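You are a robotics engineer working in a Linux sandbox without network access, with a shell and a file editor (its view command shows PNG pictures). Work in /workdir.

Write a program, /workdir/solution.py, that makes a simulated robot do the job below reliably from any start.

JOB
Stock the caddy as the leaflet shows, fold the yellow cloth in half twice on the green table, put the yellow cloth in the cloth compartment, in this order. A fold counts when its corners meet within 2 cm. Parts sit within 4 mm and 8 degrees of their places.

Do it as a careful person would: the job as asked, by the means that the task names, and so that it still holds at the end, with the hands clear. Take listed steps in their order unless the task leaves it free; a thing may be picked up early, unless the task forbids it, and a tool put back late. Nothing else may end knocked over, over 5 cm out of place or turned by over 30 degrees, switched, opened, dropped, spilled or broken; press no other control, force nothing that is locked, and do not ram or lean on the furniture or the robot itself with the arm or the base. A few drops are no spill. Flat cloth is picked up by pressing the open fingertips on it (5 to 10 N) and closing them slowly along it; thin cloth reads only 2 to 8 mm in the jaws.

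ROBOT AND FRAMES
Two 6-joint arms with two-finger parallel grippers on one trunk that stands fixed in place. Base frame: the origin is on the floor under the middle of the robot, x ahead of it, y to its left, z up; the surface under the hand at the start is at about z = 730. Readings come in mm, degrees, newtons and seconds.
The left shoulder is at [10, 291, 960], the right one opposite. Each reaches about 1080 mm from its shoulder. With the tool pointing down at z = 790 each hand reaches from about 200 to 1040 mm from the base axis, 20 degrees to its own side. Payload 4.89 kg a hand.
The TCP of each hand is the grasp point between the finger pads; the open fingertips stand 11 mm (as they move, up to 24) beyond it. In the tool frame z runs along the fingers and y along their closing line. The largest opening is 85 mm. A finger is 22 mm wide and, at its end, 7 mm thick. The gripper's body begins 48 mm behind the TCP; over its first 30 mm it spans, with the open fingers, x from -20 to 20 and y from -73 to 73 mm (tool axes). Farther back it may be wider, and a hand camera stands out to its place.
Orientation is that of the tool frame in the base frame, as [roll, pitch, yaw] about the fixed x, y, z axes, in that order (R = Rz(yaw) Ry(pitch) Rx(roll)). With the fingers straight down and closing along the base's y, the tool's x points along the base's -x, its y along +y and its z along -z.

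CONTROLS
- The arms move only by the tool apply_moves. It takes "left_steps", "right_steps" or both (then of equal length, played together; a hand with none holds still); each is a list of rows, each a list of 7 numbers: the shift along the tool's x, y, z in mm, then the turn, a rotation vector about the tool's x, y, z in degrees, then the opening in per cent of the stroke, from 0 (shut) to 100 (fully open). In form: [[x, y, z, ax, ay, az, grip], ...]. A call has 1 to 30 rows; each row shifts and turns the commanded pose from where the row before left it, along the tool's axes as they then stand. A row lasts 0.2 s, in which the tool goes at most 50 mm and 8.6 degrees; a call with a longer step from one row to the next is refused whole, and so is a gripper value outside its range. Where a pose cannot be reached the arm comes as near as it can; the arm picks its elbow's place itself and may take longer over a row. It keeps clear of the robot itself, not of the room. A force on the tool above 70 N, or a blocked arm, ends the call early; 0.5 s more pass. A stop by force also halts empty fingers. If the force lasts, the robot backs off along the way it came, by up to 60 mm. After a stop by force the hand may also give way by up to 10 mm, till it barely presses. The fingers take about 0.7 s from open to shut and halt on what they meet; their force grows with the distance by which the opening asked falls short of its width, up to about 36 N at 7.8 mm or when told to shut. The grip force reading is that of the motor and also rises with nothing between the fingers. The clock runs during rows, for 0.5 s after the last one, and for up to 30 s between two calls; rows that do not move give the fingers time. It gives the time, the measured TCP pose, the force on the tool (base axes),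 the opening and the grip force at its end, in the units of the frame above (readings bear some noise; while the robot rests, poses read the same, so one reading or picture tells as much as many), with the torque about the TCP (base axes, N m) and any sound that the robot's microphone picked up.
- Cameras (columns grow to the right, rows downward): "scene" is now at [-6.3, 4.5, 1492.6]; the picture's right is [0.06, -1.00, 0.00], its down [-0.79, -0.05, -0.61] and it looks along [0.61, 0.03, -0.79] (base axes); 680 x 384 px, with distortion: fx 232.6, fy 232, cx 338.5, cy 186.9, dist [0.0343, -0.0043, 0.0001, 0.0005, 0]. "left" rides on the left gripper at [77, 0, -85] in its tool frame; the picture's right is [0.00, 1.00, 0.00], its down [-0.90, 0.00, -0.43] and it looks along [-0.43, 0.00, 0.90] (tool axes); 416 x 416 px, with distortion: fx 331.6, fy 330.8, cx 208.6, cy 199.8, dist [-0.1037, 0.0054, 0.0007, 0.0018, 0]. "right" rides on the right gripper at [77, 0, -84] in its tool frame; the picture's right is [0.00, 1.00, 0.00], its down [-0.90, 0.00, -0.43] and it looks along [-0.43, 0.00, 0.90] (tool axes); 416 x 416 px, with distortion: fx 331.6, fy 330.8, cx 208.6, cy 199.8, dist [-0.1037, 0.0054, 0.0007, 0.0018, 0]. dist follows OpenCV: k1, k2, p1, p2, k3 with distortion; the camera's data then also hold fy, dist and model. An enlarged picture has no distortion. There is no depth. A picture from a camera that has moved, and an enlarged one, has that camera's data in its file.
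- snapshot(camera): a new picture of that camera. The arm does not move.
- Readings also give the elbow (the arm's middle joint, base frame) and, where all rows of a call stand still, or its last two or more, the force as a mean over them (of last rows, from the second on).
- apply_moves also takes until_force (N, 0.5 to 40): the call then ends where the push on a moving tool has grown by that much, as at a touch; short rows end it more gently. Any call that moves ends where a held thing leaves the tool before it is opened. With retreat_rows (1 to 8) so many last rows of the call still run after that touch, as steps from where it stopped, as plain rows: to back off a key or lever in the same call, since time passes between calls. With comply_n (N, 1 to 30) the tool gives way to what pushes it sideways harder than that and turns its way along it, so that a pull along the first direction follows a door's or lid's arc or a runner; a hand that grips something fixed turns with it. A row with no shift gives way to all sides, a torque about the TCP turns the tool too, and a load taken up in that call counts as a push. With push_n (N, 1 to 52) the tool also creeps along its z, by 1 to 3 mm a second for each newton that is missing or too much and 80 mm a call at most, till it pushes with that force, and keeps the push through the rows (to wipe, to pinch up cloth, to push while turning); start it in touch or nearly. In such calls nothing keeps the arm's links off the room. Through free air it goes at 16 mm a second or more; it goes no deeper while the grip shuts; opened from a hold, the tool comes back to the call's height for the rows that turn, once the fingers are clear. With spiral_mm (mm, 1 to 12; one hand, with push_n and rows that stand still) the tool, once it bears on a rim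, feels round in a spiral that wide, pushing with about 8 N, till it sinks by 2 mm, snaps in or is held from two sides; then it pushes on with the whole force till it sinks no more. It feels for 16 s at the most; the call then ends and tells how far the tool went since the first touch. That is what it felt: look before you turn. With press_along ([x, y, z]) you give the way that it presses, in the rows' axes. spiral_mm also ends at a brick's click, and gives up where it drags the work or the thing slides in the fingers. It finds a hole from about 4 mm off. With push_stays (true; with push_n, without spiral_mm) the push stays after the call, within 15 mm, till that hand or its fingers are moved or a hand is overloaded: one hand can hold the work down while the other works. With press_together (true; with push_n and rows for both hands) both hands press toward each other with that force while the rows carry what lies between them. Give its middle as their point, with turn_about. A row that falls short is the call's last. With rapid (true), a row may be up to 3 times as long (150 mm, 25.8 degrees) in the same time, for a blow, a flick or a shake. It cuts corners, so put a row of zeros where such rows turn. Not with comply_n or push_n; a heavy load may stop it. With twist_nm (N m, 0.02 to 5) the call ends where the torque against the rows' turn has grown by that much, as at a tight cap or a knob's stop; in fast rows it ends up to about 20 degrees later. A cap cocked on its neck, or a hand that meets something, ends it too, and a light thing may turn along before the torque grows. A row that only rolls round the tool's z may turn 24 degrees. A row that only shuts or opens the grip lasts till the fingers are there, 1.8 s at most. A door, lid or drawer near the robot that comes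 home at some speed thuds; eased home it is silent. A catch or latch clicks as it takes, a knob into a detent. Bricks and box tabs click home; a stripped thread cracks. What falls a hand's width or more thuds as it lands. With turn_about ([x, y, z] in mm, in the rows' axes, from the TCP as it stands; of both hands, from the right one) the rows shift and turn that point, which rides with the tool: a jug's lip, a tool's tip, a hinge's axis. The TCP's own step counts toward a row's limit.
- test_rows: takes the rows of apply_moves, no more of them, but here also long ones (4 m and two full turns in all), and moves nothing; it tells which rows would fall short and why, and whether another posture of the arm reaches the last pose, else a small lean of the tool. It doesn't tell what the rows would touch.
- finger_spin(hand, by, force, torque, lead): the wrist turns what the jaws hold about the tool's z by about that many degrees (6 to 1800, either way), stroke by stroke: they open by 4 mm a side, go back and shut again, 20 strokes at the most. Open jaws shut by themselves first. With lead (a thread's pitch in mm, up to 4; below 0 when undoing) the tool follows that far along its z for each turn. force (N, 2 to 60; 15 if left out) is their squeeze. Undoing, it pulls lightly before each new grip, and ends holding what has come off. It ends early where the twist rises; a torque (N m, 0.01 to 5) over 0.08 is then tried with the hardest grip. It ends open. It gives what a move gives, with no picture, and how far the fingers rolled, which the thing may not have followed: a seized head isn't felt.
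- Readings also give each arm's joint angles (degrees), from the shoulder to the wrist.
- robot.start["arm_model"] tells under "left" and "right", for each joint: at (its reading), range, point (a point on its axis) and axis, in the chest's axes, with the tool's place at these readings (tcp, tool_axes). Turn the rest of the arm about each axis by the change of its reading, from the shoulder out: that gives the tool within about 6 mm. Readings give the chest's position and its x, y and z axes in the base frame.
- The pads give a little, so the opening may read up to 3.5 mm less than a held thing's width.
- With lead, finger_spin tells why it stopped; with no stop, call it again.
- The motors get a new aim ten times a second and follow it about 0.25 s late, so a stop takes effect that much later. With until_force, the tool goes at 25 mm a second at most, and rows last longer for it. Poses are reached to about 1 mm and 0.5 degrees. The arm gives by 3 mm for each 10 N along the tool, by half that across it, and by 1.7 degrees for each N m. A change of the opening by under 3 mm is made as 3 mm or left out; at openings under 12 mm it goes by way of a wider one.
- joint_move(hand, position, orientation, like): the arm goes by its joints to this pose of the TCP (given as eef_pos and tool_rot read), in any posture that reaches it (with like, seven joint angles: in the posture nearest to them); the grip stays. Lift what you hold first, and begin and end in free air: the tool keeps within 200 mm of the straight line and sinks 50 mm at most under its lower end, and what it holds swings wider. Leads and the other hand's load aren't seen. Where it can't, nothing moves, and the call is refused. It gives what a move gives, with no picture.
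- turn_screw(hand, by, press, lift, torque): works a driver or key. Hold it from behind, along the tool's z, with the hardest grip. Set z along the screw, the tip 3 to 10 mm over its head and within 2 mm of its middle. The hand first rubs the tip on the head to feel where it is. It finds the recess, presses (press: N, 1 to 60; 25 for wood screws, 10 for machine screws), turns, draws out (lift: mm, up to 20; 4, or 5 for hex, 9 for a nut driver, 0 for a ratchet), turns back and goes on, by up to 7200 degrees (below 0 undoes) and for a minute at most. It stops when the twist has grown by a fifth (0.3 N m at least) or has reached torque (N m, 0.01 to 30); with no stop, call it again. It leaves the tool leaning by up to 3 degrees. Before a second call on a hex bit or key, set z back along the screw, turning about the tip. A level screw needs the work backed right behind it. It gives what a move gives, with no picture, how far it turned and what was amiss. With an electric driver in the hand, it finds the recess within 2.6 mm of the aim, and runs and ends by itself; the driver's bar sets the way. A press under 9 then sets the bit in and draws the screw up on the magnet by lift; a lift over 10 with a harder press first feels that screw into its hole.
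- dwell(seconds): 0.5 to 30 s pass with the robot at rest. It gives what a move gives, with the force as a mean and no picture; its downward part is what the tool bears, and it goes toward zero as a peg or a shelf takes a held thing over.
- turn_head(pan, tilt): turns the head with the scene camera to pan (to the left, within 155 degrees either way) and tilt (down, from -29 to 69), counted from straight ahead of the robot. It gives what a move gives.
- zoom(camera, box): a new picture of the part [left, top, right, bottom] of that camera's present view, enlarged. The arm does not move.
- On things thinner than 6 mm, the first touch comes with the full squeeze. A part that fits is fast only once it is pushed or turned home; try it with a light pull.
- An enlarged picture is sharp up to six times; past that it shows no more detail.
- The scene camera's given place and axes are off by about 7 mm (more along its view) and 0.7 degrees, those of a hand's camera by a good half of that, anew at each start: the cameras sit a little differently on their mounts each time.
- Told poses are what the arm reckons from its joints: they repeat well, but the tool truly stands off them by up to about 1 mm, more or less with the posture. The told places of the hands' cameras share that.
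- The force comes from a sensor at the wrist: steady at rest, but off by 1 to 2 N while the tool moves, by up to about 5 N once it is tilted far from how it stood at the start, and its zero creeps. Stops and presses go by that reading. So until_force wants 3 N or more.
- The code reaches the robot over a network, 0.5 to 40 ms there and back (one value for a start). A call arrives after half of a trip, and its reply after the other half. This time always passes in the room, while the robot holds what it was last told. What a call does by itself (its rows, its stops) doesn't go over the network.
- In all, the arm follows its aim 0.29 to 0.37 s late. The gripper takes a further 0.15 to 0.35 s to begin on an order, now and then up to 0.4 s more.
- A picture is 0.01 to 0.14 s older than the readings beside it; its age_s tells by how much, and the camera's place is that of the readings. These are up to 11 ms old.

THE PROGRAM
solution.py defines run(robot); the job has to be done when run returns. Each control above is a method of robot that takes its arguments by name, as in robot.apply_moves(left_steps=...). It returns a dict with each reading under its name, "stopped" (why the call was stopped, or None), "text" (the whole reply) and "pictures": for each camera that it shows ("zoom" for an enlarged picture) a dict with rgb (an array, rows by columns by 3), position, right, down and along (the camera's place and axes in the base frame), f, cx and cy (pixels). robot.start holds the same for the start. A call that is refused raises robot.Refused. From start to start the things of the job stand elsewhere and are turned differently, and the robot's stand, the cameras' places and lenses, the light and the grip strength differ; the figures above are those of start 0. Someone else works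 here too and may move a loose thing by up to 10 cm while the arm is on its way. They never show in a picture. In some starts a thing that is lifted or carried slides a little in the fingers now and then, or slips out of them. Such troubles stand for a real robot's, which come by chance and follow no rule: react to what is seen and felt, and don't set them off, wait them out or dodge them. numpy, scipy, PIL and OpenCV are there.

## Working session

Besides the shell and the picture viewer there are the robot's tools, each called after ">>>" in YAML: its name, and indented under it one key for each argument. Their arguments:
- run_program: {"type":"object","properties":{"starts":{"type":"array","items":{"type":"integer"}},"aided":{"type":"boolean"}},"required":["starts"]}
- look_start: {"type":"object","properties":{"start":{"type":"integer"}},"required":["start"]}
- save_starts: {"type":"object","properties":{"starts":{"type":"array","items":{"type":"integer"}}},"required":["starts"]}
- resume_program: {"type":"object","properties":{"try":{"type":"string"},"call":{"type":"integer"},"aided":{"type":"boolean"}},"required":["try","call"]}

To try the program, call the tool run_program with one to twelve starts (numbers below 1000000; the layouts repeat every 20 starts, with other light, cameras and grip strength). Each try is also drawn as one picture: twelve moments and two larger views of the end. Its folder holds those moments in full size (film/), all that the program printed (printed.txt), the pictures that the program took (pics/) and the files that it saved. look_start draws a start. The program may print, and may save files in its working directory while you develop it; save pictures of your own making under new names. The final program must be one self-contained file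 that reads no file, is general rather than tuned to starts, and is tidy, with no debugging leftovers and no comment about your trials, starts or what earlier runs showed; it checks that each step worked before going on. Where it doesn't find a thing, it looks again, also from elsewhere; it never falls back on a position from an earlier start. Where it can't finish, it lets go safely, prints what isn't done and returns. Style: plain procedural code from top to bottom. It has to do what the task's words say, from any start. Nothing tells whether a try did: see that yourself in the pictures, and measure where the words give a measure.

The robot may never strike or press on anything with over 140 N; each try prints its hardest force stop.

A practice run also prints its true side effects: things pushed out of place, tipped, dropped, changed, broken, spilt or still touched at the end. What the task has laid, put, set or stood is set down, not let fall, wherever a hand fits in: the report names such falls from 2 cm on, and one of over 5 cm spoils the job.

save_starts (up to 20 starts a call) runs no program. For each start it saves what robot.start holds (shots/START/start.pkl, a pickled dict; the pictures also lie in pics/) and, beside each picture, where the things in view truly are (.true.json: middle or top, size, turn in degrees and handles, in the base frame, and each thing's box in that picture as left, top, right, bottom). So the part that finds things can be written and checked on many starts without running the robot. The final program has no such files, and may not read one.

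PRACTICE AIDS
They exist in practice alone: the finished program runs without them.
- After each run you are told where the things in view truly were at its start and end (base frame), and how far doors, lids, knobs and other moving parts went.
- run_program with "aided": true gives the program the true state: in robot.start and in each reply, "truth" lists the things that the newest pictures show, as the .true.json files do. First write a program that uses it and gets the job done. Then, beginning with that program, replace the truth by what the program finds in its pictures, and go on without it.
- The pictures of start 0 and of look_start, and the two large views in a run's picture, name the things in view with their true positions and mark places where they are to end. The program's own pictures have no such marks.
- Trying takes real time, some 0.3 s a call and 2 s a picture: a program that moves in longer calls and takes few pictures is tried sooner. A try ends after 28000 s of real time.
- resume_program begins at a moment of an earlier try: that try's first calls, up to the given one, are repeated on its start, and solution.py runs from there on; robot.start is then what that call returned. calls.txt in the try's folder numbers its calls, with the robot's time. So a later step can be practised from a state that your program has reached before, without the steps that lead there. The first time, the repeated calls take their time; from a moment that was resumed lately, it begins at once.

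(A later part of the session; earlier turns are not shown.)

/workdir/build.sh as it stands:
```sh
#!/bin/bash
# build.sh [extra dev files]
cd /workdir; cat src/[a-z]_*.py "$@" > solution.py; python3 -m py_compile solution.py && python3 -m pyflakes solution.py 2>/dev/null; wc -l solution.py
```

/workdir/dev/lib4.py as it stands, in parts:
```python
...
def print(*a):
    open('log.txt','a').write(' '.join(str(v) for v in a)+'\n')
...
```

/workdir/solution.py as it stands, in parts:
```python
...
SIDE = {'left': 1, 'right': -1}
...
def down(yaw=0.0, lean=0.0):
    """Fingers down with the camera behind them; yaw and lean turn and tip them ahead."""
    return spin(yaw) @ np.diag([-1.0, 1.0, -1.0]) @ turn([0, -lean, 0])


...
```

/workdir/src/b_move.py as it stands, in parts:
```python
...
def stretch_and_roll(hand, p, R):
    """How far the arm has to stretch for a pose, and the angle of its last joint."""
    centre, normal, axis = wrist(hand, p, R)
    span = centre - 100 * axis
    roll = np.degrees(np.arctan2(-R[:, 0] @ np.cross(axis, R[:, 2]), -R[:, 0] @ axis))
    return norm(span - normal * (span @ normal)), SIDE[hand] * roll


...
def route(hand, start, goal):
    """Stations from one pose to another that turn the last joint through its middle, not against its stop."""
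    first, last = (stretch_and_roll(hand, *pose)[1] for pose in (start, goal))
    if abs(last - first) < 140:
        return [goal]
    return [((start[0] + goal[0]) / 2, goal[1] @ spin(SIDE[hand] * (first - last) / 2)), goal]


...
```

```bash
cd /workdir; cat src/c_see.py src/d_find.py
```

```text
# ---------------------------------------------------------------- pictures

def project(pic, points):
    rays = np.asarray(points, float) - pic['position']
    depth = np.maximum(rays @ pic['along'], 1.0)
    x, y = rays @ pic['right'] / depth, rays @ pic['down'] / depth
    if pic.get('dist') is not None:
        k1, k2, p1, p2 = pic['dist'][:4]
        r2 = np.minimum(x * x + y * y, 3.0)
        radial = 1 + k1 * r2 + k2 * r2 * r2
        x, y = x * radial + 2 * p1 * x * y + p2 * (r2 + 2 * x * x), y * radial + p1 * (r2 + 2 * y * y) + 2 * p2 * x * y
    return np.stack([pic['f'] * x + pic['cx'], pic.get('fy', pic['f']) * y + pic['cy']], -1)


def sample(image, pixels, outside=0.0):
    return map_coordinates(image, [pixels[..., 1], pixels[..., 0]], order=1, cval=outside)


def remounted(pic, error):
    """The picture with its camera shifted and turned by the error of its mount."""
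    axes = np.array([pic['right'], pic['down'], pic['along']])
    right, downward, along = turn(error[3:]) @ axes
    return dict(pic, position=pic['position'] + error[:3] @ axes, right=right, down=downward, along=along)


def tones(pic):
    """Greenness, warmth and lightness of each pixel; the last two are counted from the table's."""
    if 'tones' not in pic:
        r, g, b = np.log(cv2.GaussianBlur(pic['rgb'].astype(np.float32), (0, 0), 0.8) + 8).transpose(2, 0, 1)
        green, warm, light = g - (r + b) / 2, r - b, (r + g + b) / 3
        table = (green > 0.13) & (green < 0.42) & (g > r + 0.08) & (g > b - 0.05)
        if table.mean() > 0.01:
            warm, light = warm - np.median(warm[table]), light - np.median(light[table])
        else:
            warm, light = warm + 0.25, light - np.median(light)
        pic['tones'] = green, warm, light
    return pic['tones']


def coloured(pic, colour):
    """How well each pixel shows a colour, from 0 to 1."""
    if colour not in pic:
        fits = [np.clip(0.5 + np.minimum(tone - low, high - tone) / blur, 0, 1)
                for tone, (low, high), blur in zip(tones(pic), COLOURS[colour], (0.05, 0.1, 0.25))]
        pic[colour] = fits[0] * fits[1] * fits[2]
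    return pic[colour]


def sweep(pic, image, points, shifts, outside=0.0):
    """The image's mean over the points, for each shift of them."""
    return sample(image, project(pic, shifts[:, None] + points), outside).mean(1)


def trace(pic, pixels, normals, span, ridge=0.0):
    """The clearest edge, or bright ridge of this half width, within a span along each normal, and its strength."""
    if 'soft' not in pic:
        pic['soft'] = np.sqrt(cv2.GaussianBlur(pic['rgb'].astype(np.float32), (0, 0), 0.7) + 8).transpose(2, 0, 1)
    steps = np.arange(-span, span + 0.1, 0.25)

    def read(offset):
        where = pixels[:, None] + (steps + offset)[:, None] * normals[:, None]
        return np.array([sample(channel, where, np.nan) for channel in pic['soft']])

    if ridge:
        middle, before, after = (np.log(read(offset).mean(0)) for offset in (0, -ridge, ridge))
        strength = 28 * np.minimum(middle - before, middle - after) + 6 * (2 * middle - before - after)
    else:
        strength = np.linalg.norm(read(1.0) - read(-1.0), axis=0)
    strength = np.nan_to_num(strength)
    best = (strength * (1 - 0.3 * (steps / span) ** 2)).argmax(1)
    peak = strength[np.arange(len(best)), best] * ((best > 0) & (best < len(steps) - 1))
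    return pixels + steps[best, None] * normals, peak


# ---------------------------------------------------------------- finding the caddy, the table and the leaflet

def caddy_rims():
    """Points along the caddy's rims and the directions across them, in the caddy's frame."""
    points, across = [], []
    for part in PARTS.values():
        for angle in range(0, 360 if part['rim'] else 0, 15):
            points.append(part['place'] + part['rim'] * flat(way(angle)))
            across.append(flat(way(angle)))
    x, y, z = PARTS['fuse pack']['place']
    walls = [((-21.5, 0, 22.2), 0, 80, 20)]
    for s in (1, -1):
        walls += [((x, y + s * 13.8, z), 90, 22, 10), ((x + s * 27.5, y, z), 0, 8, 6),
                  ((0, s * 91.2, 21.1), 90, 140, 28), ((s * 153.1, 0, 21.1), 0, 80, 16)]
    for middle, facing, half, count in walls:
        for s in np.linspace(-half, half, count):
            points.append(middle + s * flat(way(facing + 90)))
            across.append(flat(way(facing)))
    return np.array(points), np.array(across)


def in_caddy(points, caddy=None):
    """Points of the caddy's frame in the base frame. The caddy's pose is its x, y and turn."""
    caddy = S['caddy'] if caddy is None else caddy
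    return flat(caddy, TABLE) + np.asarray(points, float) @ spin(caddy[2]).T


def spot_caddy(pic, around, half):
    """The caddy's rough pose and its score: a grey rectangle with green around it."""
    inside = grid(1, 0.25) * [*np.subtract(CADDY_HALF, 8), 0] + [0, 0, 14]
    border = np.array([p for p in grid(1, 0.25) if abs(p).max() == 1]) * [*np.add(CADDY_HALF, 22), 0] + [0, 0, 10]
    best = (-1, None)
    for step, angles in ((half / 24, (0,)), (4, range(-30, 31, 3))):
        shifts = grid(half, step)
        for angle in angles:
            pose = (*around[:2], angle)
            score = (sweep(pic, coloured(pic, 'grey'), in_caddy(inside, pose), shifts) *
                     sweep(pic, coloured(pic, 'table'), in_caddy(border, pose), shifts, 0.5))
            if score.max() > best[0]:
                best = (score.max(), pose + shifts[score.argmax()])
        around, half = best[1], 24
    return best


def match_rims(pic, caddy, half, angles=(0,)):
    """The pose near the given one that lays the caddy's rims on the picture's thin bright lines."""
    light = tones(pic)[2]
    size = 2 * int(3 * pic['f'] / norm(in_caddy([0, 0, 0], caddy) - pic['position'])) + 3
    lines = np.minimum(cv2.morphologyEx(light, cv2.MORPH_TOPHAT, np.ones((size, size))), 0.25)
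    lines = cv2.GaussianBlur(lines, (0, 0), 1)
    shifts, points = grid(half, max(1.5, half / 50)), caddy_rims()[0]
    scores = np.array([sweep(pic, lines, in_caddy(points, caddy + [0, 0, a]), shifts) for a in angles])
    a, i = np.unravel_index(scores.argmax(), scores.shape)
    return caddy + shifts[i] + [0, 0, angles[a]]


def trace_rims(pic, caddy, span):
    """The rim points that the picture shows, their normals in it, and the pixels where they lie."""
    points, across = caddy_rims()
    pixels = project(pic, in_caddy(points, caddy))
    along = project(pic, in_caddy(points + np.cross(UP, across), caddy)) - pixels
    normals = along[:, ::-1] * [1, -1] / np.hypot(*along.T)[:, None]
    scale = pic['f'] / norm(in_caddy([-80, 0, 25], caddy) - pic['position'])
    found, strength = trace(pic, pixels, normals, span * scale, 2.4 * scale)
    seen = strength > 1
    return points[seen], normals[seen] / scale, found[seen]


def rim_errors(pic, caddy, traced):
    points, normals, pixels = traced
    return ((project(pic, in_caddy(points, caddy)) - pixels) * normals).sum(1)


def fit_caddy(pic, caddy):
    """The caddy's exact pose, and how many rim points bear it out."""
    for span in (2.5, 1.5):
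        traced = trace_rims(pic, caddy, span)
        if len(traced[0]) < 20:
            return caddy, 0
        caddy = least_squares(lambda pose: rim_errors(pic, pose, traced), caddy, loss='cauchy', f_scale=0.3).x
    return caddy, int((abs(rim_errors(pic, caddy, traced)) < 0.5).sum())


def fit_mount(pics, caddy):
    """The error of a hand camera's mount and the caddy's pose, from views of the caddy from several sides."""
    state = np.r_[np.zeros(6), match_rims(pics[1], caddy, 42, (-4, -2, 0, 2, 4))]
    for first in (True, False, False):
        views = [remounted(pic, state[:6]) for pic in pics]
        traced = [trace_rims(view, match_rims(view, state[6:], 12, (-1.5, 0, 1.5)), 3.5) if first
                  else trace_rims(view, state[6:], 2) for view in views]

        def errors(x):
            parts = [rim_errors(remounted(pic, x[:6]), x[6:], t) for pic, t in zip(pics, traced)]
            return np.concatenate(parts + [x[:3] / 6, 2 * x[3:6]])

        state = least_squares(errors, state, loss='soft_l1', f_scale=0.3, max_nfev=20).x
    return state[:6], state[6:], int((abs(errors(state)) < 0.5).sum())


def table_bounds(pic, caddy):
    """The green top's near edge (its green front shows before it), and its right and left edges."""
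    xs, ys = np.arange(-350, 600, 4.0) + caddy[0], np.arange(-600, 950, 4.0) + caddy[1]
    points = np.stack([*np.meshgrid(xs, ys, indexing='ij'), np.full((len(xs), len(ys)), TABLE)], -1)
    green = sample(coloured(pic, 'table'), project(pic, points)) > 0.5
    rows, columns = (np.flatnonzero(green.sum(axis) > 0.4 * green.sum(axis).max()) for axis in (1, 0))
    return xs[rows[0]] + 17, ys[columns[0]], ys[columns[-1]]


def find_leaflet(pic, caddy):
    """The middle of the leaflet's front foot and its turn: pale paper above a line, green before and beside it."""
    paper = np.array([(0.36 * z, y, z) for y in np.linspace(-203, 203, 15) for z in (7, 20)])
    green = np.array([(-7, y, 0) for y in np.linspace(-203, 203, 15)] +
                     [(0.36 * z, y, z) for y in (-219, 219) for z in (5, 15, 25, 35)])
    shifts = np.array([(x, y, 0) for x in range(60, 420, 4) for y in range(-260, 261, 6)]) + flat(caddy, TABLE)
    angles = np.arange(-15, 16, 1.5)
    scores = np.array([sweep(pic, coloured(pic, 'white'), paper @ spin(a).T, shifts) *
                       sweep(pic, coloured(pic, 'table'), green @ spin(a).T, shifts) for a in angles])
    a, i = np.unravel_index(scores.argmax(), scores.shape)
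    return scores.max(), (shifts[i], angles[a])


# ---------------------------------------------------------------- finding the parts

def height(name):
    return PARTS[name]['shape'][-1][1][-1][0]


def radius(name):
    return norm(FUSE_HALF) if name == 'fuse pack' else PARTS[name]['width'] / 2


def middle(name, pose):
    return pose[0] + pose[1][:, 2] * height(name) / 2


def pieces(name):
    """Colour and corner points of each convex piece of a part, in the part's frame."""
    if name == 'fuse pack':
        ring = np.array([(x, y) for x in (-1, 1) for y in (-1, 1)]) * FUSE_HALF
    else:
        angles = np.radians(np.arange(0, 360, 8))
        ring = np.c_[np.cos(angles), np.sin(angles)]
    return [(colour, np.vstack([np.c_[ring * r, np.full(len(ring), z)] for z, r in profile]))
            for colour, profile in PARTS[name]['shape']]


def silhouette(pic, name, pose, count):
    """For each piece: its colour, its middle, points on its visible outline (part's frame), and their normals."""
    foot, axes = pose
    solids = pieces(name)
    if axes[:, 2] @ (pic['position'] - middle(name, pose)) > 0:
        solids.reverse()
    outlines, nearer = [], []
    for colour, corners in solids:
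        pixels = project(pic, foot + corners @ axes.T).astype(np.float32)
        hull = cv2.convexHull(pixels, returnPoints=False)[:, 0]
        edges = np.roll(pixels[hull], -1, 0) - pixels[hull]
        lengths = np.hypot(*edges.T) + 1e-6
        spots = np.interp((np.arange(count) + 0.5) / count * lengths.sum(), np.r_[0, lengths.cumsum()],
                          np.arange(len(hull) + 1))
        i, share = spots.astype(int), (spots % 1)[:, None]
        points = corners[hull[i]] * (1 - share) + corners[np.roll(hull, -1)[i]] * share
        normals = edges[i, ::-1] * [1, -1] / lengths[i, None]
        seen = np.array([all(cv2.pointPolygonTest(other, tuple(pixel), False) < 0 for other in nearer)
                         for pixel in (pixels[hull[i]] + share * edges[i]).tolist()])
        outlines.append((colour, corners.mean(0), points[seen], normals[seen]))
        nearer.append(pixels[hull])
    return outlines


def likeness(pic, name, pose, shifts):
    """For each shift of a part: how well its pieces show their colours within their outlines and not beyond."""
    foot, axes = pose
    score, shown = 1.0, 0
    for colour, centre, points, normals in silhouette(pic, name, pose, 14):
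        if colour and len(points):
            across = normals @ [pic['right'], pic['down']]
            points = foot + points @ axes.T
            inside = sweep(pic, coloured(pic, colour), np.vstack([points - 2 * across, points - 5 * across]), shifts)
            beyond = sweep(pic, coloured(pic, colour), points + 3.5 * across, shifts)
            score, shown = score * (np.maximum(inside - 0.8 * beyond, 0) + 0.03), shown + 1
    return score ** (1 / shown)


def rests(name, fallen):
    """The ways in which a part can rest with its middle over the origin."""
    if name == 'fuse pack':
        tilts = [([90, 0, 0], FUSE_HALF[1]), ([0, 90, 0], FUSE_HALF[0])] if fallen else [([0, 0, 0], height(name) / 2)]
        ways = [(spin(a) @ turn(tilt), z) for tilt, z in tilts for a in range(0, 180, 20)]
    elif fallen:
        ways = [(spin(a) @ turn([0, 90, 0]), radius(name)) for a in range(0, 360, 20)]
    else:
        ways = [(np.eye(3), height(name) / 2)]
    return [(UP * z - axes[:, 2] * height(name) / 2, axes) for axes, z in ways]


def on_free_table(points):
    """Whether points lie on the green table, outside the caddy and the leaflet."""
    near, right, left = S['table']
    foot, angle = S['leaflet']
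    caddy = abs((points - in_caddy([0, 0, 0])) @ spin(S['caddy'][2]))
    leaflet = (points - foot) @ spin(angle)
    return ((points[:, 0] > near) & (points[:, 0] < near + 680) & (points[:, 1] > right) & (points[:, 1] < left) &
            (caddy[:, :2] > CADDY_HALF).any(1) & ((leaflet[:, 0] < 0) | (abs(leaflet[:, 1]) > 210)))


def blank_out(pic, name, pose):
    """Take a part that has been found out of the picture's colours, so that it isn't taken for another."""
    for _, corners in pieces(name):
        hull = cv2.convexHull(project(pic, pose[0] + corners @ pose[1].T).astype(np.int32))
        for colour in COLOURS:
            cv2.fillConvexPoly(coloured(pic, colour), hull, 0)


def spot_part(pic, name, around, half, fallen=False):
    """The best score and rough pose of a part within a square on the table."""
    cell = min(half, norm(around - pic['position']) / 12)
    cells = around + grid(cell * np.ceil(half / cell - 1), 2 * cell)
    shifts = grid(cell, 3)
    colour = PARTS[name]['shape'][0][0]
    best = (0.0, (around, np.eye(3)))
    for centre in cells:
        free = on_free_table(centre + shifts)
        if (sweep(pic, coloured(pic, colour), np.array([centre + UP * 15]), shifts) * free).max() < 0.4:
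            continue
        for foot, axes in rests(name, fallen):
            scores = likeness(pic, name, (centre + foot, axes), shifts) * free
            if scores.max() > best[0]:
                best = (scores.max(), (centre + foot + shifts[scores.argmax()], axes))
    return best


def fit_state(pic, name, posed, state, spread):
    """Fit the numbers from which posed() makes a part's pose to the picture's edges. Gives the pose, the share
    of the outline that agrees with it, and the numbers."""
    state, first = np.array(state, float), np.array(state, float)
    scale = pic['f'] / norm(middle(name, posed(state)) - pic['position'])
    for span in (3.0, 2.0, 1.2):
        outlines = silhouette(pic, name, posed(state), 50)
        points, normals = (np.vstack([outline[k] for outline in outlines]) for k in (2, 3))

        def pixels(x):
            foot, axes = posed(x)
            return project(pic, foot + points @ axes.T)

        found, strength = trace(pic, pixels(state), normals, max(span * scale, 1.5))
        weights = np.minimum(strength / 1.5, 1) / scale

        def errors(x):
            return np.r_[((pixels(x) - found) * normals).sum(1) * weights, 0.3 * (x - first) / spread]

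        state = least_squares(errors, state, loss='cauchy', f_scale=0.4, max_nfev=15).x
    agree = (abs(((pixels(state) - found) * normals).sum(1)) < 0.8 * scale) & (strength > 0.5)
    return posed(state), agree.mean(), state


def fit_resting(pic, name, pose):
    """Fit a part that rests on a level top."""
    centre = middle(name, pose)

    def posed(x):
        return centre + flat(x) + spin(x[2]) @ (pose[0] - centre), spin(x[2]) @ pose[1]

    return fit_state(pic, name, posed, (0, 0, 0), (3, 3, 10))[:2]
```

```bash
cd /workdir; cat src/e_parts.py src/z_run.py dev/hooks.py
```

```text
# ---------------------------------------------------------------- first look

def calibrate(hand):
    """Look at the caddy's rims from three sides to learn how the hand's camera sits and where the caddy is."""
    for attempt in range(3):
        pics = []
        for x, y, yaw, lean in ((-60, 40, 80, 0), (-120, 0, 0, 0), (-50, -40, -90, -10)):
            R = down(S['caddy'][2] + yaw * SIDE[hand], lean)
            go(hand, *view(in_caddy([x, y * SIDE[hand], 25]), R, 245), wait=2)
            pics.append(call('snapshot', camera=hand)['pictures'][hand])
        mount, caddy, support = fit_mount(pics, S['caddy'])
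        if support > 400:
            S['mount'][hand], S['caddy'] = mount, caddy
            return park(hand)
        park(hand)
        S['caddy'] = caddy_from_head()
    raise RuntimeError("the caddy's holders weren't made out")


def caddy_from_head():
    for pan, tilt in ((None, None), (0, 52), (-25, 48), (25, 48)):
        if pan is not None:
            call('turn_head', pan=pan, tilt=tilt)
        score, caddy = spot_caddy(head_picture(), (650, -50), 380)
        if score > 0.6:
            pic = head_picture(in_caddy([0, 0, 10], caddy), 330)
            return fit_caddy(pic, match_rims(pic, caddy, 21, np.arange(-6, 7, 1.5)))[0]
    raise RuntimeError("the caddy wasn't found")


def survey():
    move({hand: [(PARKED[hand], down(), 85)] for hand in HANDS}, wait=1)
    S['caddy'] = caddy_from_head()
    calibrate('left')
    calibrate('right')
    S['head shift'] = flat(S['caddy'] - caddy_from_head())
    wide = dict(S['wide'], position=S['wide']['position'] + S['head shift'])
    S['table'] = table_bounds(wide, S['caddy'])
    score, S['leaflet'] = find_leaflet(wide, S['caddy'])
    if score < 0.4:
        raise RuntimeError("the leaflet wasn't found")
    parts_from_head()


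def loose_parts():
    return [name for name in PARTS if name not in S['stocked']]


def parts_from_head():
    """Note where the head sees parts standing on the table."""
    near, right, _ = S['table']
    centre = np.array([near + 270, right + 250, TABLE])
    pic = head_picture(centre, 580)
    for name in S['stocked']:
        blank_out(pic, name, S['parts'][name])
    for name in loose_parts():
        score, pose = spot_part(pic, name, centre, 300)
        if score > 0.4:
            S['parts'][name] = pose
            blank_out(pic, name, pose)


def parts_from_hand(wanted, around, half):
    """Note the parts that the right hand's camera shows clearly near a point. Tells whether the wanted one, which
    may also have fallen over, is among them."""
    pic, seen = snapshot('right'), []
    for name in S['stocked']:
        blank_out(pic, name, S['parts'][name])
    for name in loose_parts():
        best = (0.0, None)
        for fallen in (False, True):
            if not fallen or (name == wanted and (best[0] < 0.85 or name in S['dropped'])):
                score, pose = spot_part(pic, name, flat(around, TABLE), half, fallen)
                if score > 0.35:
                    pose, agreement = fit_resting(pic, name, pose)
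                    best = max(best, (agreement, pose), key=lambda fit: fit[0])
        if best[0] > 0.68:
            S['parts'][name] = same_way_up(name, best[1])
            blank_out(pic, name, best[1])
            seen.append(name)
    return wanted in seen


def flipped(name, pose):
    return pose[0] + pose[1][:, 2] * height(name), pose[1] @ turn([180, 0, 0])


def same_way_up(name, pose):
    """The outlines of two parts don't tell top from foot, so what was known of that is kept."""
    known = S['parts'].get(name)
    if name in ('fuse pack', 'heat paste') and known and known[1][:, 2] @ pose[1][:, 2] < -0.7:
        return flipped(name, pose)
    return pose


def search(name, last_seen):
    """Look for a part from above, beginning where it was last."""
    near, right, _ = S['table']
    spots = [np.array([near + x, right + y, TABLE]) for x in (130, 330, 480) for y in (130, 330, 530)]
    for spot in [flat(last_seen, TABLE)] + sorted(spots, key=lambda spot: norm(spot[:2] - last_seen[:2])):
        poses = [view(spot, down(0, lean), distance) for distance in (330, 400, 470) for lean in (-8, 5, 20, 35)]
        points = hand_points(85)
        for p, R in poses:
            if p[2] > TABLE + 150 and reachable('right', p, R) and clearance(p + points @ R.T) > 25:
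                travel('right', p, R, 85)
                if parts_from_hand(name, spot, 170):
                    return
                break
    park('right')
    parts_from_head()
    if name not in S['parts']:
        raise RuntimeError(f"the {name} wasn't found")


# ---------------------------------------------------------------- stocking the caddy
# How a part is held is told by its foot and its axes in the tool frame.

def backed_off(p, R, z):
    """The pose moved back along the fingers to a height over the table."""
    return p + R[:, 2] * (TABLE + z - p[2]) / R[2, 2], R


def held_pose(held):
    p, R = measured('right')
    return p + R @ held[0], R @ held[1]


def upright_lean(held):
    """The lean of the hand at which the held part stands upright."""
    return heading(-held[1][::-2, 2])


def next_lean(held, lean):
    """The lean at which a part that was taken at this lean can rest most nearly upright."""
    leans = [a for a in (lean, lean - 90, lean + 90) if -60 < a < 50]
    return min(leans, key=lambda a: abs(wrap(a - upright_lean(held))))


def fits_holder(name, held, span, lean):
    return span == PARTS[name]['width'] and abs(upright_lean(held) - lean) < 5 and -10 < lean < 34


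def grasps(name):
    """The ways to close the right hand on a part as it rests: effort, yaw, lean, pose, span and how it is held."""
    foot, axes = S['parts'][name]
    axis, part = axes[:, 2], PARTS[name]
    if name == 'fuse pack':
        closings = [(axes[:, k], span) for k, span in ((1, part['width']), (0, 50)) if abs(axes[2, k]) < 0.5]
    elif abs(axis[2]) > 0.7:
        closings = [(flat(way(angle)), part['width']) for angle in range(0, 180, 15)]
    else:
        closings = [(unit(np.cross(UP, axis)), part['width'])]
    for closing, span in closings:
        for yaw in (wrap(heading(closing) - 90), wrap(heading(closing) + 90)):
            for lean in (0, 8, -8, 16, -16, 24, -24, 32, 36, 45, -45, -55):
                R = down(yaw, lean)
                below = 10 * abs(R[2, 2]) + 11 * abs(R[2, 0])
                pads = foot + axis * (part['hold'] + below if axis[2] > 0.7 else height(name) * (0.62 + 0.3 * axis[2]))
                pads[2] = max(pads[2], TABLE + below + 3)
                p = pads - R[:, 2] * (finger_length(span) - 10)
                own = axes if name == 'fuse pack' else np.c_[np.cross(R[:, 1], axis), R[:, 1], axis]
                held = ((foot - p) @ R * [1, 0, 1], R.T @ own)
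                if fits_holder(name, held, span, lean):
                    effort = abs(yaw) / 30 + abs(lean) / 3
                else:
                    effort = 14 + abs(wrap(next_lean(held, lean) - upright_lean(held))) / 6 + abs(yaw) / 60 + abs(lean) / 30
                yield effort, yaw, lean, (p, R), span, held


def plan_grasp(name):
    """The grasp with the most room and the least effort: its lean, pose, span and how the part is then held."""
    best = (np.inf,)
    for effort, yaw, lean, (p, R), span, held in sorted(grasps(name), key=lambda grasp: grasp[0]):
        high = backed_off(p, R, 150)[0]
        if effort < best[0] and reachable('right', p, R) and reachable('right', high, R):
            points = hand_points(span + JAW_ROOM) @ R.T
            room = min(clearance(q + points, name) for q in np.linspace(p, high, 5))
            cost = effort + max(0, 12 - room) + 10 * max(0, 4 - room)
            if cost < best[0] and (p + points)[:, 2].min() > TABLE + 1:
                best = (cost, lean, (p, R), span, held)
    if best[0] == np.inf:
        raise RuntimeError(f'the {name} is out of reach')
    return best[1:]


def pick(name):
    """Take a part as it rests. Gives the hand's lean, the span in the jaws and how the part is held, or None."""
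    for attempt in range(4):
        before = middle(name, S['parts'][name])
        _, pose, span, _ = plan_grasp(name)
        travel('right', *backed_off(*pose, 150), span + JAW_ROOM)
        if not parts_from_hand(name, before, 130):
            return None
        lean, pose, span, _ = plan_grasp(name)
        if norm(middle(name, S['parts'][name]) - before) > 25:
            continue
        top = max((S['parts'][name][0] + corners @ S['parts'][name][1].T)[:, 2].max() for _, corners in pieces(name))
        travel('right', *backed_off(*pose, 150), span + JAW_ROOM, then=[backed_off(*pose, top - TABLE + 42)])
        closer, agreement = fit_resting(snapshot('right'), name, S['parts'][name])
        shift = middle(name, closer) - middle(name, S['parts'][name])
        if agreement > 0.5 and norm(shift) < 3:
            break
    else:
        return None
    _, _, _, held = plan_grasp(name)
    p, R = pose[0] + shift, pose[1]
    reached = go('right', p, until_force=4) or norm(measured('right')[0] - p) < 2
    if reached:
        go('right', opening=span - 10)
    if not reached or abs(width('right') - span + 1) > 4:
        go('right', opening=span + JAW_ROOM, wait=2)
        go('right', *backed_off(p, R, 150))
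        return None
    del S['parts'][name]
    return lean, span, (held[0] + (p - measured('right')[0]) @ R * [1, 0, 1], held[1])


def load_points(name, span, held):
    """Points on the hand and on the part in it, in the tool frame."""
    corners = np.vstack([corners[::3] if len(corners) > 8 else corners for _, corners in pieces(name)])
    return np.vstack([hand_points(span), held[0] + np.vstack([corners, corners * [1, 1, 0.6]]) @ held[1].T])


def carry(name, span, held, p, R):
    """Take the held part to a pose, no higher than its way needs. Tells whether it is still in the fingers."""
    points = load_points(name, span, held)
    start = S['aim']['right']
    for rise in range(45, 200, 20):
        first = backed_off(*start, start[0][2] - TABLE + rise) if start[1][2, 2] < -0.8 else (start[0] + UP * rise, start[1])
        lowest = (p + points @ R.T)[:, 2].min() - TABLE
        stations = [first] + route('right', first, (p + UP * max(0, rise - lowest), R))
        clouds = [q + points @ A.T for q, A in along_route(stations)]
        if min(min(clearance(cloud), cloud[:, 2].min() - TABLE) for cloud in clouds) > 12:
            break
    move({'right': stations + [(p, R)]}, step=32, wait=1)
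    return abs(width('right') - span) < 5 and not S['reply']['stopped']


def set_down(name, span, held, lean):
    """Put the held part on a free spot of the table, as nearly upright as the grasp allows."""
    near, right, _ = S['table']
    body, hand = load_points(name, span, held)[len(hand_points(span)):], hand_points(span + JAW_ROOM)
    here, best = measured('right')[0], (np.inf,)
    for yaw in range(-180, 180, 30):
        R = down(yaw, next_lean(held, lean))
        axis = R @ held[1][:, 2]
        awkward = abs(wrap(heading(-axis))) / 15 if abs(axis[2]) < 0.7 else abs(yaw) / 60
        for spot in ((near + x, right + y) for x in range(100, 400, 45) for y in range(80, 330, 45)):
            p = flat(np.subtract(spot, (body @ R.T).mean(0)[:2]), TABLE - (body @ R.T)[:, 2].min())
            effort = awkward + norm(p - here) / 150
            if effort < best[0] and reachable('right', p, R) and reachable('right', p + UP * 130, R):
                cost = effort + max(0, 60 - clearance(p + body @ R.T)) / 4 + max(0, 20 - clearance(p + hand @ R.T))
                if cost < best[0]:
                    best = (cost, p, R)
    _, p, R = best
    if not carry(name, span, held, p + UP * 18, R):
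        return False
    go('right', p - UP * 4, step=4, until_force=4)
    S['parts'][name] = held_pose(held)
    go('right', opening=span + JAW_ROOM, wait=1)
    go('right', *backed_off(*S['aim']['right'], 150))
    return True


def over_holder(name, held, z):
    """The hand's pose that holds the part upright over its holder, with its foot at a height over the table."""
    R = down(S['caddy'][2], upright_lean(held))
    return in_caddy([*PARTS[name]['place'][:2], z]) - R @ held[0], R


def upside_down(pic, name, pose):
    """Whether a held fuse pack lacks its print on top, or the heat paste shows its label's lines the wrong way up."""
    foot, axes = pose
    light = tones(pic)[2]
    if name == 'fuse pack':
        top = sample(light, project(pic, foot + (grid(1, 0.1) * [17, 4, 0] + UP * height(name)) @ axes.T))
        return np.percentile(top, 70) - np.percentile(top, 10) < 0.25
    if name == 'heat paste':
        facing = heading((pic['position'] - foot) @ axes)
        heights = np.arange(8, 30.1, 0.5)
        side = np.array([[flat(14 * way(facing + angle), z) for angle in range(-40, 41, 8)] for z in heights])
        profile = np.median(sample(light, project(pic, foot + side @ axes.T)), axis=1)
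        return heights[3:-3][np.argmax(profile[:-6] + profile[6:] - 2 * profile[3:-3])] < 18.5
    return False


def refind_caddy(pic):
    """Correct the caddy's pose from a hand's picture. Tells whether enough of its rims were seen."""
    for half, angles in ((6, (0,)), (120, range(-12, 13, 3))):
        caddy, support = fit_caddy(pic, match_rims(pic, S['caddy'], half, angles))
        if support > 45:
            shift = flat(caddy - S['caddy'])
            S['caddy'] = caddy
            for name in S['stocked']:
                S['parts'][name] = holder_pose(name)
            return norm(shift)
    return None


def holder_pose(name):
    return in_caddy([*PARTS[name]['place'][:2], CADDY_FLOOR]), spin(S['caddy'][2])


def insert(name, span, held, lean):
    """Set the held part into its holder, or else back on the table. Tells whether it went into the holder."""
    rim = PARTS[name]['place'][2]
    for attempt in range(3):
        if not carry(name, span, held, *over_holder(name, held, rim + 20)):
            return False
        pic = snapshot('right')
        shift = refind_caddy(pic)
        if shift is None or shift < 8:
            break
    if name in S['dropped'] and upside_down(pic, name, held_pose(held)):
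        set_down(name, span, flipped(name, held), lean)
        return False
    axis = held[1][:, 2]
    off_centre = fit_state(pic, name, lambda x: held_pose((held[0] + [0, x[0], 0] + x[1] * axis, held[1])), (0, 0), (0.5, 3))[2][0]
    p, R = over_holder(name, (held[0] + [0, np.clip(off_centre, -1, 1), 0], held[1]), rim + 12)
    go('right', p, R, wait=1)
    go('right', shifted('right', flat(p - measured('right')[0])))
    go('right', shifted('right', -UP * (rim + 18 - CADDY_FLOOR)), step=4, until_force=6)
    for limit, feeling in ((CADDY_FLOOR + 3, {}), (rim - 5.5, {'spiral_mm': 4})):
        if held_pose(held)[0][2] > TABLE + limit and width('right') > span - 5:
            move({'right': [(None,)] * 6}, push_n=9, press_along=(-UP @ R).tolist(), **feeling)
    if held_pose(held)[0][2] > TABLE + rim - 5.5 and not S['reply']['stopped'] and width('right') > span - 5:
        set_down(name, span, held, lean)
        return False
    go('right', opening=span + (4 if name == 'tape roll' else 9), wait=1)
    go('right', lifted('right', 150), wait=1)
    return True


def seated(name):
    """Whether the right hand's camera sees the part standing in its holder."""
    pic = snapshot('right')
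    refind_caddy(pic)
    pose, agreement = fit_resting(pic, name, holder_pose(name))
    likely = likeness(pic, name, pose, np.zeros((1, 3)))[0]
    return agreement > 0.5 and likely > 0.25 and norm(pose[0] - holder_pose(name)[0]) < 3.5


def stock(name):
    last_seen = in_caddy([0, -230, 0])
    for attempt in range(10):
        if name not in S['parts']:
            search(name, last_seen)
        grasp = pick(name)
        if grasp is None:
            last_seen = S['parts'].pop(name)[0]
            continue
        lean, span, held = grasp
        taken = measured('right')[0]
        if not fits_holder(name, held, span, lean):
            set_down(name, span, held, lean)
        elif insert(name, span, held, lean) and seated(name):
            S['stocked'].append(name)
            S['parts'][name] = holder_pose(name)
            return
        if name not in S['parts']:
            S['dropped'].add(name)
            last_seen = (taken + measured('right')[0]) / 2
    raise RuntimeError(f"the {name} didn't get into its holder")


def begin(robot):
    S.clear()
    S.update({'robot': robot, 'reply': robot.start, 'parts': {}, 'stocked': [], 'dropped': set(), 'head shift': np.zeros(3),
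              'mount': {hand: np.zeros(6) for hand in HANDS}, 'grip': {hand: 100.0 for hand in HANDS}})
    S['aim'] = {hand: measured(hand) for hand in HANDS}


def run(robot):
    begin(robot)
    survey()
    for name in PARTS:
        stock(name)
    park('right')

# ======== development hooks
import sys as _sys, pickle as _pk, time as _tm
_T={}; _PICS=[]
def _f(v):
    if isinstance(v,(tuple,list)): return '('+' '.join(_f(x) for x in v)+')'
    if isinstance(v,np.ndarray):
        if v.shape==(3,3): return 'R'+_f(Rotation.from_matrix(v).as_euler('xyz',degrees=True))
        return '['+' '.join(_f(x) for x in v)+']' if v.size<13 else f'<{v.shape}>'
    if isinstance(v,(float,np.floating)): return f'{v:.2f}' if abs(v)<1.5 else f'{v:.1f}'
    if isinstance(v,dict): return '{}'
    return str(v)
def log(*a): open('log.txt','a').write(' '.join(_f(v) for v in a)+'\n')
_call=call; _N=[0]
def call(control,**kw):
    r=_call(control,**kw); _N[0]+=1
    f=_sys._getframe(1); st=[]
    while f and len(st)<3:
        if f.f_code.co_name not in('move','go','w','<lambda>'): st.append(f'{f.f_code.co_name}:{f.f_lineno}')
        f=f.f_back
    hs=[h for h in HANDS if h+'_steps' in kw]
    log(f'#{_N[0]}',r.get('time'),control[:4],st[0],*[(h[0],np.array(r[h+'_eef_pos']),'F',np.array(r[h+'_ft_force']),'w',r[h+'_width'],'gf',round(r[h+'_grasp_force'])) for h in hs],*(['STOP',r['stopped'][15:80]] if r.get('stopped') else []))
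    ex=[l for l in r.get('text','').split('\n') if l.strip() and not l.startswith(('left','right','chest','head','time','truth','scene','zoom'))]
    ex=[l for l in ex if not l.startswith('stopped')]
    if ex and control=='apply_moves': log('     TEXT',' | '.join(ex)[:200])
    for t in r.get('truth') or []:
        n=t['name'].replace('orange ',''); o=_T.get(n)
        if 'centre' in t and n!='yellow cloth' and 'shirt' not in n and o and (norm(np.subtract(o['centre'],t['centre']))>1.5 or abs(o.get('tilt',0)-t.get('tilt',0))>1): log('     TRUTH',n,np.array(t['centre']),'tilt',t.get('tilt'),'yaw',t.get('yaw'),'was',np.array(o['centre']))
        _T[n]=t
    return r
def _wrap(n,show=lambda a,r:r):
    g=globals()[n]
    def w(*a,**k):
        r=g(*a,**k); log('   ',n,*[x for x in a if isinstance(x,str)],'->',show(a,r)); return r
    globals()[n]=w
def _err(a,r):
    t=_T.get(a[1]); return (r[1],'err',middle(a[1],r[0])-t['centre']) if t else r
def _held(a,r):
    t=_T.get(a[1]); _PICS.append(({k:v for k,v in a[0].items() if k in('rgb','position','right','down','along','f','fy','cx','cy','dist')},a[1],a[2],measured('right'),S['caddy'],t)); _pk.dump(_PICS,open('held.pkl','wb'))
    return (r[1],'d',r[0][0]-a[2][0],r[0][1]-a[2][1],'err',middle(a[1],held_pose(r[0]))-t['centre'] if t else 0)
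for _n in('fit_mount','fit_caddy','upside_down','seated','parts_from_hand','table_bounds','find_leaflet'): _wrap(_n)
_wrap('fit_resting',_err); _wrap('plan_grasp',lambda a,r:(r[0],round(heading(r[1][1][:,1])-90),r[2])); _wrap('likeness',lambda a,r:r) if 0 else 0

_lk=likeness
def likeness(pic,name,pose,shifts):
    r=_lk(pic,name,pose,shifts)
    if len(shifts)==1: log('    likeness',name,r)
    return r
```

```bash
cd /workdir; sed -i 's/goal\[1\] @ spin(SIDE\[hand\] \* (first - last) \/ 2)/goal[1] @ spin(SIDE[hand] * (last - first) \/ 2)/' src/b_move.py; ./build.sh dev/hooks.py; python3 - <<'E'
import solution as s, numpy as np
for hand in s.HANDS:
  for y0,y1 in((0,150),(-150,100),(120,-120),(-170,0)):
    a=(np.array([600,-300*(-s.SIDE[hand]),880.]),s.down(y0)); b=(np.array([620,-250*(-s.SIDE[hand]),880.]),s.down(y1,10))
    r=s.route(hand,a,b)
    print(hand,y0,y1,[round(s.stretch_and_roll(hand,*p)[1]) for p in [a]+r])
E
```

```text
1084 solution.py
left 0 150 [-1, 75, 156]
left -150 100 [-151, -24, 108]
left 120 -120 [119, -3, -120]
left -170 0 [-171, -86, 4]
right 0 150 [-1, -78, -149]
right -150 100 [149, 21, -101]
right 120 -120 [-121, 1, 127]
right -170 0 [169, 84, 4]
```

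>>> run_program:
  starts: [0,2,5,17,6,13]
  aided: true

```text
start 0: the program ran to its end; ended at 195 s after 120 calls; force stops 0; side effects: none; picture: runs/023_start0/film.png
truly, at the start (base frame, mm): contact spray can middle [747.0, -401.0, 778.0], turned 171.0 degrees; screen cleaner middle [442.0, -277.0, 775.0], turned 162.0 degrees; dusting brush middle [653.0, -380.0, 768.0], turned -91.0 degrees; solder dispenser middle [745.0, -260.0, 761.0], turned 87.0 degrees; heat paste middle [655.0, -486.0, 749.0], turned -60.0 degrees; orange tape roll middle [615.0, -293.0, 739.0], turned 176.0 degrees; fuse pack middle [599.0, -402.0, 745.0], turned 14.0 degrees; yellow cloth middle [707.0, 153.0, 746.0], its own corners [[601.0, 190.0, 735.0], [647.0, 145.0, 733.0], [738.0, 56.0, 731.0], [735.0, 212.0, 755.0]], 32% lying open; green table top [748.0, 28.0, 730.0], turned -90.0 degrees; cloth compartment top [669.0, -140.0, 736.0], turned -90.0 degrees; grey caddy middle [603.0, -140.0, 744.0], turned -90.0 degrees; folded blue t-shirt middle [638.0, -752.0, 759.0], turned -89.0 degrees
truly, at the end (base frame, mm): contact spray can middle [549.0, -80.0, 784.0], turned 171.0 degrees; screen cleaner middle [549.0, -141.0, 781.0], turned 165.0 degrees; dusting brush middle [549.0, -199.0, 774.0], turned -91.0 degrees; solder dispenser middle [502.0, -211.0, 767.0], turned 162.0 degrees; heat paste middle [472.0, -185.0, 755.0], turned -59.0 degrees; orange tape roll middle [485.0, -85.0, 745.0], turned 172.0 degrees; fuse pack middle [486.0, -142.0, 751.0], turned 90.0 degrees; yellow cloth middle [707.0, 153.0, 746.0], its own corners [[601.0, 190.0, 735.0], [647.0, 145.0, 733.0], [738.0, 56.0, 731.0], [735.0, 212.0, 755.0]],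 32% lying open; green table top [748.0, 28.0, 730.0], turned -90.0 degrees; cloth compartment top [669.0, -140.0, 736.0], turned -90.0 degrees; red drive module middle [458.0, 670.0, 741.0], turned -90.0 degrees; green drive module middle [503.0, 670.0, 741.0], turned -90.0 degrees; blue drive module middle [548.0, 670.0, 741.0], turned -90.0 degrees; folded blue t-shirt middle [638.0, -752.0, 759.0], turned -89.0 degrees; folded blue t-shirt middle [634.0, -762.0, 739.0], turned -91.0 degrees; neck board middle [493.0, 760.0, 742.0], turned -110.0 degrees

start 2: the program ran to its end; ended at 237 s after 141 calls; force stops 0; side effects: none; picture: runs/023_start2/film.png
truly, at the start (base frame, mm): contact spray can middle [638.0, -415.0, 778.0], turned 61.0 degrees; screen cleaner middle [759.0, -301.0, 775.0], turned -152.0 degrees; dusting brush middle [483.0, -220.0, 768.0], turned 94.0 degrees; solder dispenser middle [503.0, -321.0, 761.0], turned 51.0 degrees; heat paste middle [651.0, -254.0, 749.0], turned -109.0 degrees; orange tape roll middle [572.0, -276.0, 739.0], turned -106.0 degrees; fuse pack middle [518.0, -370.0, 745.0], turned 99.0 degrees; yellow cloth middle [614.0, 165.0, 753.0], its own corners [[528.0, 190.0, 737.0], [576.0, 127.0, 731.0], [685.0, 92.0, 731.0], [590.0, 226.0, 731.0]], 20% lying open; green table top [748.0, 77.0, 730.0], turned -90.0 degrees; cloth compartment top [669.0, -90.0, 736.0], turned -90.0 degrees; grey caddy middle [603.0, -90.0, 744.0], turned -90.0 degrees
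truly, at the end (base frame, mm): contact spray can middle [549.0, -29.0, 784.0], turned 58.0 degrees; screen cleaner middle [550.0, -89.0, 781.0], turned -152.0 degrees; dusting brush middle [549.0, -149.0, 774.0], turned 94.0 degrees; solder dispenser middle [503.0, -160.0, 767.0], turned 51.0 degrees; heat paste middle [473.0, -135.0, 755.0], turned -101.0 degrees; orange tape roll middle [486.0, -34.0, 745.0], turned -45.0 degrees; fuse pack middle [485.0, -93.0, 751.0], turned -90.0 degrees; yellow cloth middle [614.0, 165.0, 753.0], its own corners [[528.0, 190.0, 737.0], [576.0, 127.0, 731.0], [685.0, 92.0, 731.0], [590.0, 226.0, 731.0]], 20% lying open; green table top [748.0, 77.0, 730.0], turned -90.0 degrees; cloth compartment top [669.0, -90.0, 736.0], turned -90.0 degrees; folded blue t-shirt middle [638.0, -702.0, 759.0], turned -89.0 degrees; folded blue t-shirt middle [634.0, -712.0, 739.0], turned -91.0 degrees; red drive module middle [458.0, 720.0, 741.0], turned -90.0 degrees; green drive module middle [503.0, 720.0, 741.0], turned -90.0 degrees; blue drive module middle [548.0, 720.0, 741.0], turned -90.0 degrees

start 5: the program ran to its end; ended at 196 s after 120 calls; force stops 0; side effects: none; picture: runs/023_start5/film.png
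truly, at the start (base frame, mm): contact spray can middle [603.0, -238.0, 778.0], turned -55.0 degrees; screen cleaner middle [935.0, -224.0, 775.0], turned 111.0 degrees; dusting brush middle [939.0, -348.0, 768.0], turned -150.0 degrees; solder dispenser middle [886.0, -276.0, 761.0], turned -124.0 degrees; heat paste middle [729.0, -316.0, 749.0], turned -25.0 degrees; orange tape roll middle [640.0, -322.0, 739.0], turned 114.0 degrees; fuse pack middle [712.0, -202.0, 745.0], turned -67.0 degrees; yellow cloth middle [738.0, 242.0, 749.0], its own corners [[654.0, 287.0, 731.0], [688.0, 223.0, 730.0], [808.0, 166.0, 731.0], [713.0, 296.0, 733.0]], 22% lying open; green table top [848.0, 127.0, 730.0], turned -90.0 degrees; cloth compartment top [769.0, -40.0, 736.0], turned -90.0 degrees; grey caddy middle [703.0, -40.0, 744.0], turned -90.0 degrees
truly, at the end (base frame, mm): contact spray can middle [649.0, 20.0, 784.0], turned -55.0 degrees; screen cleaner middle [649.0, -40.0, 781.0], turned 110.0 degrees; dusting brush middle [650.0, -101.0, 774.0], turned -150.0 degrees; solder dispenser middle [603.0, -111.0, 767.0], turned -124.0 degrees; heat paste middle [572.0, -86.0, 755.0], turned -25.0 degrees; orange tape roll middle [586.0, 15.0, 745.0], turned 113.0 degrees; fuse pack middle [586.0, -42.0, 751.0], turned -90.0 degrees; yellow cloth middle [738.0, 242.0, 749.0], its own corners [[654.0, 287.0, 731.0], [688.0, 223.0, 730.0], [808.0, 166.0, 731.0], [713.0, 296.0, 733.0]], 22% lying open; green table top [848.0, 127.0, 730.0], turned -90.0 degrees; cloth compartment top [769.0, -40.0, 736.0], turned -90.0 degrees; folded blue t-shirt middle [738.0, -652.0, 759.0], turned -89.0 degrees; red drive module middle [558.0, 770.0, 741.0], turned -90.0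 degrees; folded blue t-shirt middle [734.0, -662.0, 739.0], turned -91.0 degrees

start 17: the program ran to its end; ended at 213 s after 130 calls; force stops 0; side effects: none; picture: runs/023_start17/film.png
truly, at the start (base frame, mm): contact spray can middle [803.0, -142.0, 778.0], turned 37.0 degrees; screen cleaner middle [788.0, -304.0, 775.0], turned 10.0 degrees; dusting brush middle [809.0, -204.0, 768.0], turned 106.0 degrees; solder dispenser middle [971.0, -89.0, 761.0], turned -59.0 degrees; heat paste middle [929.0, -225.0, 749.0], turned -16.0 degrees; orange tape roll middle [712.0, -179.0, 739.0], turned -96.0 degrees; fuse pack middle [627.0, -226.0, 745.0], turned 150.0 degrees; yellow cloth middle [784.0, 297.0, 750.0], its own corners [[689.0, 281.0, 739.0], [750.0, 279.0, 731.0], [889.0, 261.0, 731.0], [728.0, 325.0, 731.0]], 21% lying open; green table top [898.0, 177.0, 730.0], turned -90.0 degrees; cloth compartment top [819.0, 10.0, 736.0], turned -90.0 degrees; grey caddy middle [753.0, 10.0, 744.0], turned -90.0 degrees
truly, at the end (base frame, mm): contact spray can middle [698.0, 70.0, 784.0], turned 37.0 degrees; screen cleaner middle [699.0, 11.0, 781.0], turned 11.0 degrees; dusting brush middle [700.0, -50.0, 774.0], turned 166.0 degrees; solder dispenser middle [652.0, -61.0, 767.0], turned -59.0 degrees; heat paste middle [622.0, -35.0, 755.0], turned -16.0 degrees; orange tape roll middle [636.0, 65.0, 745.0], turned -105.0 degrees; fuse pack middle [637.0, 7.0, 751.0], turned 90.0 degrees; yellow cloth middle [784.0, 297.0, 750.0], its own corners [[689.0, 281.0, 739.0], [750.0, 279.0, 731.0], [889.0, 261.0, 731.0], [728.0, 325.0, 731.0]], 21% lying open; green table top [898.0, 177.0, 730.0], turned -90.0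 degrees; cloth compartment top [819.0, 10.0, 736.0], turned -90.0 degrees

start 6: the program ran to its end; ended at 189 s after 121 calls; force stops 0; side effects: none; picture: runs/023_start6/film.png
truly, at the start (base frame, mm): contact spray can middle [602.0, -442.0, 778.0], turned -20.0 degrees; screen cleaner middle [524.0, -222.0, 775.0], turned -118.0 degrees; dusting brush middle [591.0, -220.0, 768.0], turned -63.0 degrees; solder dispenser middle [532.0, -313.0, 761.0], turned -17.0 degrees; heat paste middle [618.0, -330.0, 749.0], turned -134.0 degrees; orange tape roll middle [777.0, -283.0, 739.0], turned 138.0 degrees; fuse pack middle [461.0, -322.0, 745.0], turned -6.0 degrees; yellow cloth middle [654.0, 283.0, 749.0], its own corners [[555.0, 275.0, 735.0], [609.0, 260.0, 731.0], [727.0, 216.0, 731.0], [654.0, 322.0, 750.0]], 27% lying open; green table top [748.0, 77.0, 730.0], turned -90.0 degrees; cloth compartment top [669.0, -90.0, 736.0], turned -90.0 degrees; grey caddy middle [603.0, -90.0, 744.0], turned -90.0 degrees; leaflet middle [956.0, -208.0, 863.0], turned -82.0 degrees
truly, at the end (base frame, mm): contact spray can middle [550.0, -30.0, 784.0], turned -20.0 degrees; screen cleaner middle [549.0, -90.0, 781.0], turned -120.0 degrees; dusting brush middle [549.0, -150.0, 774.0], turned -63.0 degrees; solder dispenser middle [503.0, -161.0, 767.0], turned -17.0 degrees; heat paste middle [472.0, -135.0, 755.0], turned -133.0 degrees; orange tape roll middle [485.0, -35.0, 745.0], turned 136.0 degrees; fuse pack middle [487.0, -94.0, 751.0], turned -90.0 degrees; yellow cloth middle [654.0, 283.0, 749.0], its own corners [[555.0, 275.0, 735.0], [609.0, 260.0, 731.0], [727.0, 216.0, 731.0], [654.0, 322.0, 750.0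]], 27% lying open; green table top [748.0, 77.0, 730.0], turned -90.0 degrees; cloth compartment top [669.0, -90.0, 736.0], turned -90.0 degrees; folded blue t-shirt middle [638.0, -702.0, 759.0], turned -89.0 degrees; folded blue t-shirt middle [634.0, -712.0, 739.0], turned -91.0 degrees; red drive module middle [458.0, 720.0, 741.0], turned -90.0 degrees; green drive module middle [503.0, 720.0, 741.0], turned -90.0 degrees; blue drive module middle [548.0, 720.0, 741.0], turned -90.0 degrees

start 13: the program crashed; ended at 194 s after 114 calls; force stops 0; side effects: none; picture: runs/023_start13/film.png
truly, at the start (base frame, mm): contact spray can middle [788.0, -204.0, 778.0], turned -46.0 degrees; screen cleaner middle [734.0, -298.0, 775.0], turned 81.0 degrees; dusting brush middle [797.0, -120.0, 768.0], turned -13.0 degrees; solder dispenser middle [937.0, -167.0, 761.0], turned -3.0 degrees; heat paste middle [873.0, -221.0, 749.0], turned -175.0 degrees; orange tape roll middle [875.0, -129.0, 739.0], turned 7.0 degrees; fuse pack middle [593.0, -260.0, 745.0], turned -180.0 degrees; yellow cloth middle [821.0, 394.0, 751.0], its own corners [[732.0, 382.0, 735.0], [785.0, 374.0, 730.0], [914.0, 369.0, 731.0], [783.0, 452.0, 731.0]], 20% lying open; green table top [898.0, 177.0, 730.0], turned -90.0 degrees; cloth compartment top [819.0, 10.0, 736.0], turned -90.0 degrees; grey caddy middle [753.0, 10.0, 744.0], turned -90.0 degrees; folded blue t-shirt middle [788.0, -602.0, 759.0], turned -89.0 degrees; folded blue t-shirt middle [784.0, -612.0, 739.0], turned -91.0 degrees
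truly, at the end (base frame, mm): contact spray can middle [698.0, 70.0, 784.0], turned -47.0 degrees; screen cleaner middle [699.0, 10.0, 781.0], turned 79.0 degrees; dusting brush middle [700.0, -50.0, 774.0], turned 47.0 degrees; solder dispenser middle [937.0, -167.0, 761.0], turned -3.0 degrees; heat paste middle [873.0, -221.0, 749.0], turned -175.0 degrees; orange tape roll middle [875.0, -129.0, 739.0], turned 7.0 degrees; fuse pack middle [635.0, 7.0, 751.0], turned -90.0 degrees; yellow cloth middle [821.0, 394.0, 751.0], its own corners [[732.0, 382.0, 735.0], [785.0, 374.0, 730.0], [914.0, 369.0, 731.0], [783.0, 452.0, 731.0]], 20% lying open; green table top [898.0, 177.0, 730.0], turned -90.0 degrees; cloth compartment top [819.0, 10.0, 736.0], turned -90.0 degrees; grey caddy middle [753.0, 10.0, 744.0], turned -90.0 degrees; leaflet middle [1053.0, 85.0, 863.0], turned -89.0 degrees
Traceback (most recent call last):
  File "solution.py", line 1035, in run
    stock(name)
    ~~~~~^^^^^^
  File "solution.py", line 1021, in stock
    raise RuntimeError(f"the {name} didn't get into its holder")
RuntimeError: the tape roll didn't get into its holder
```

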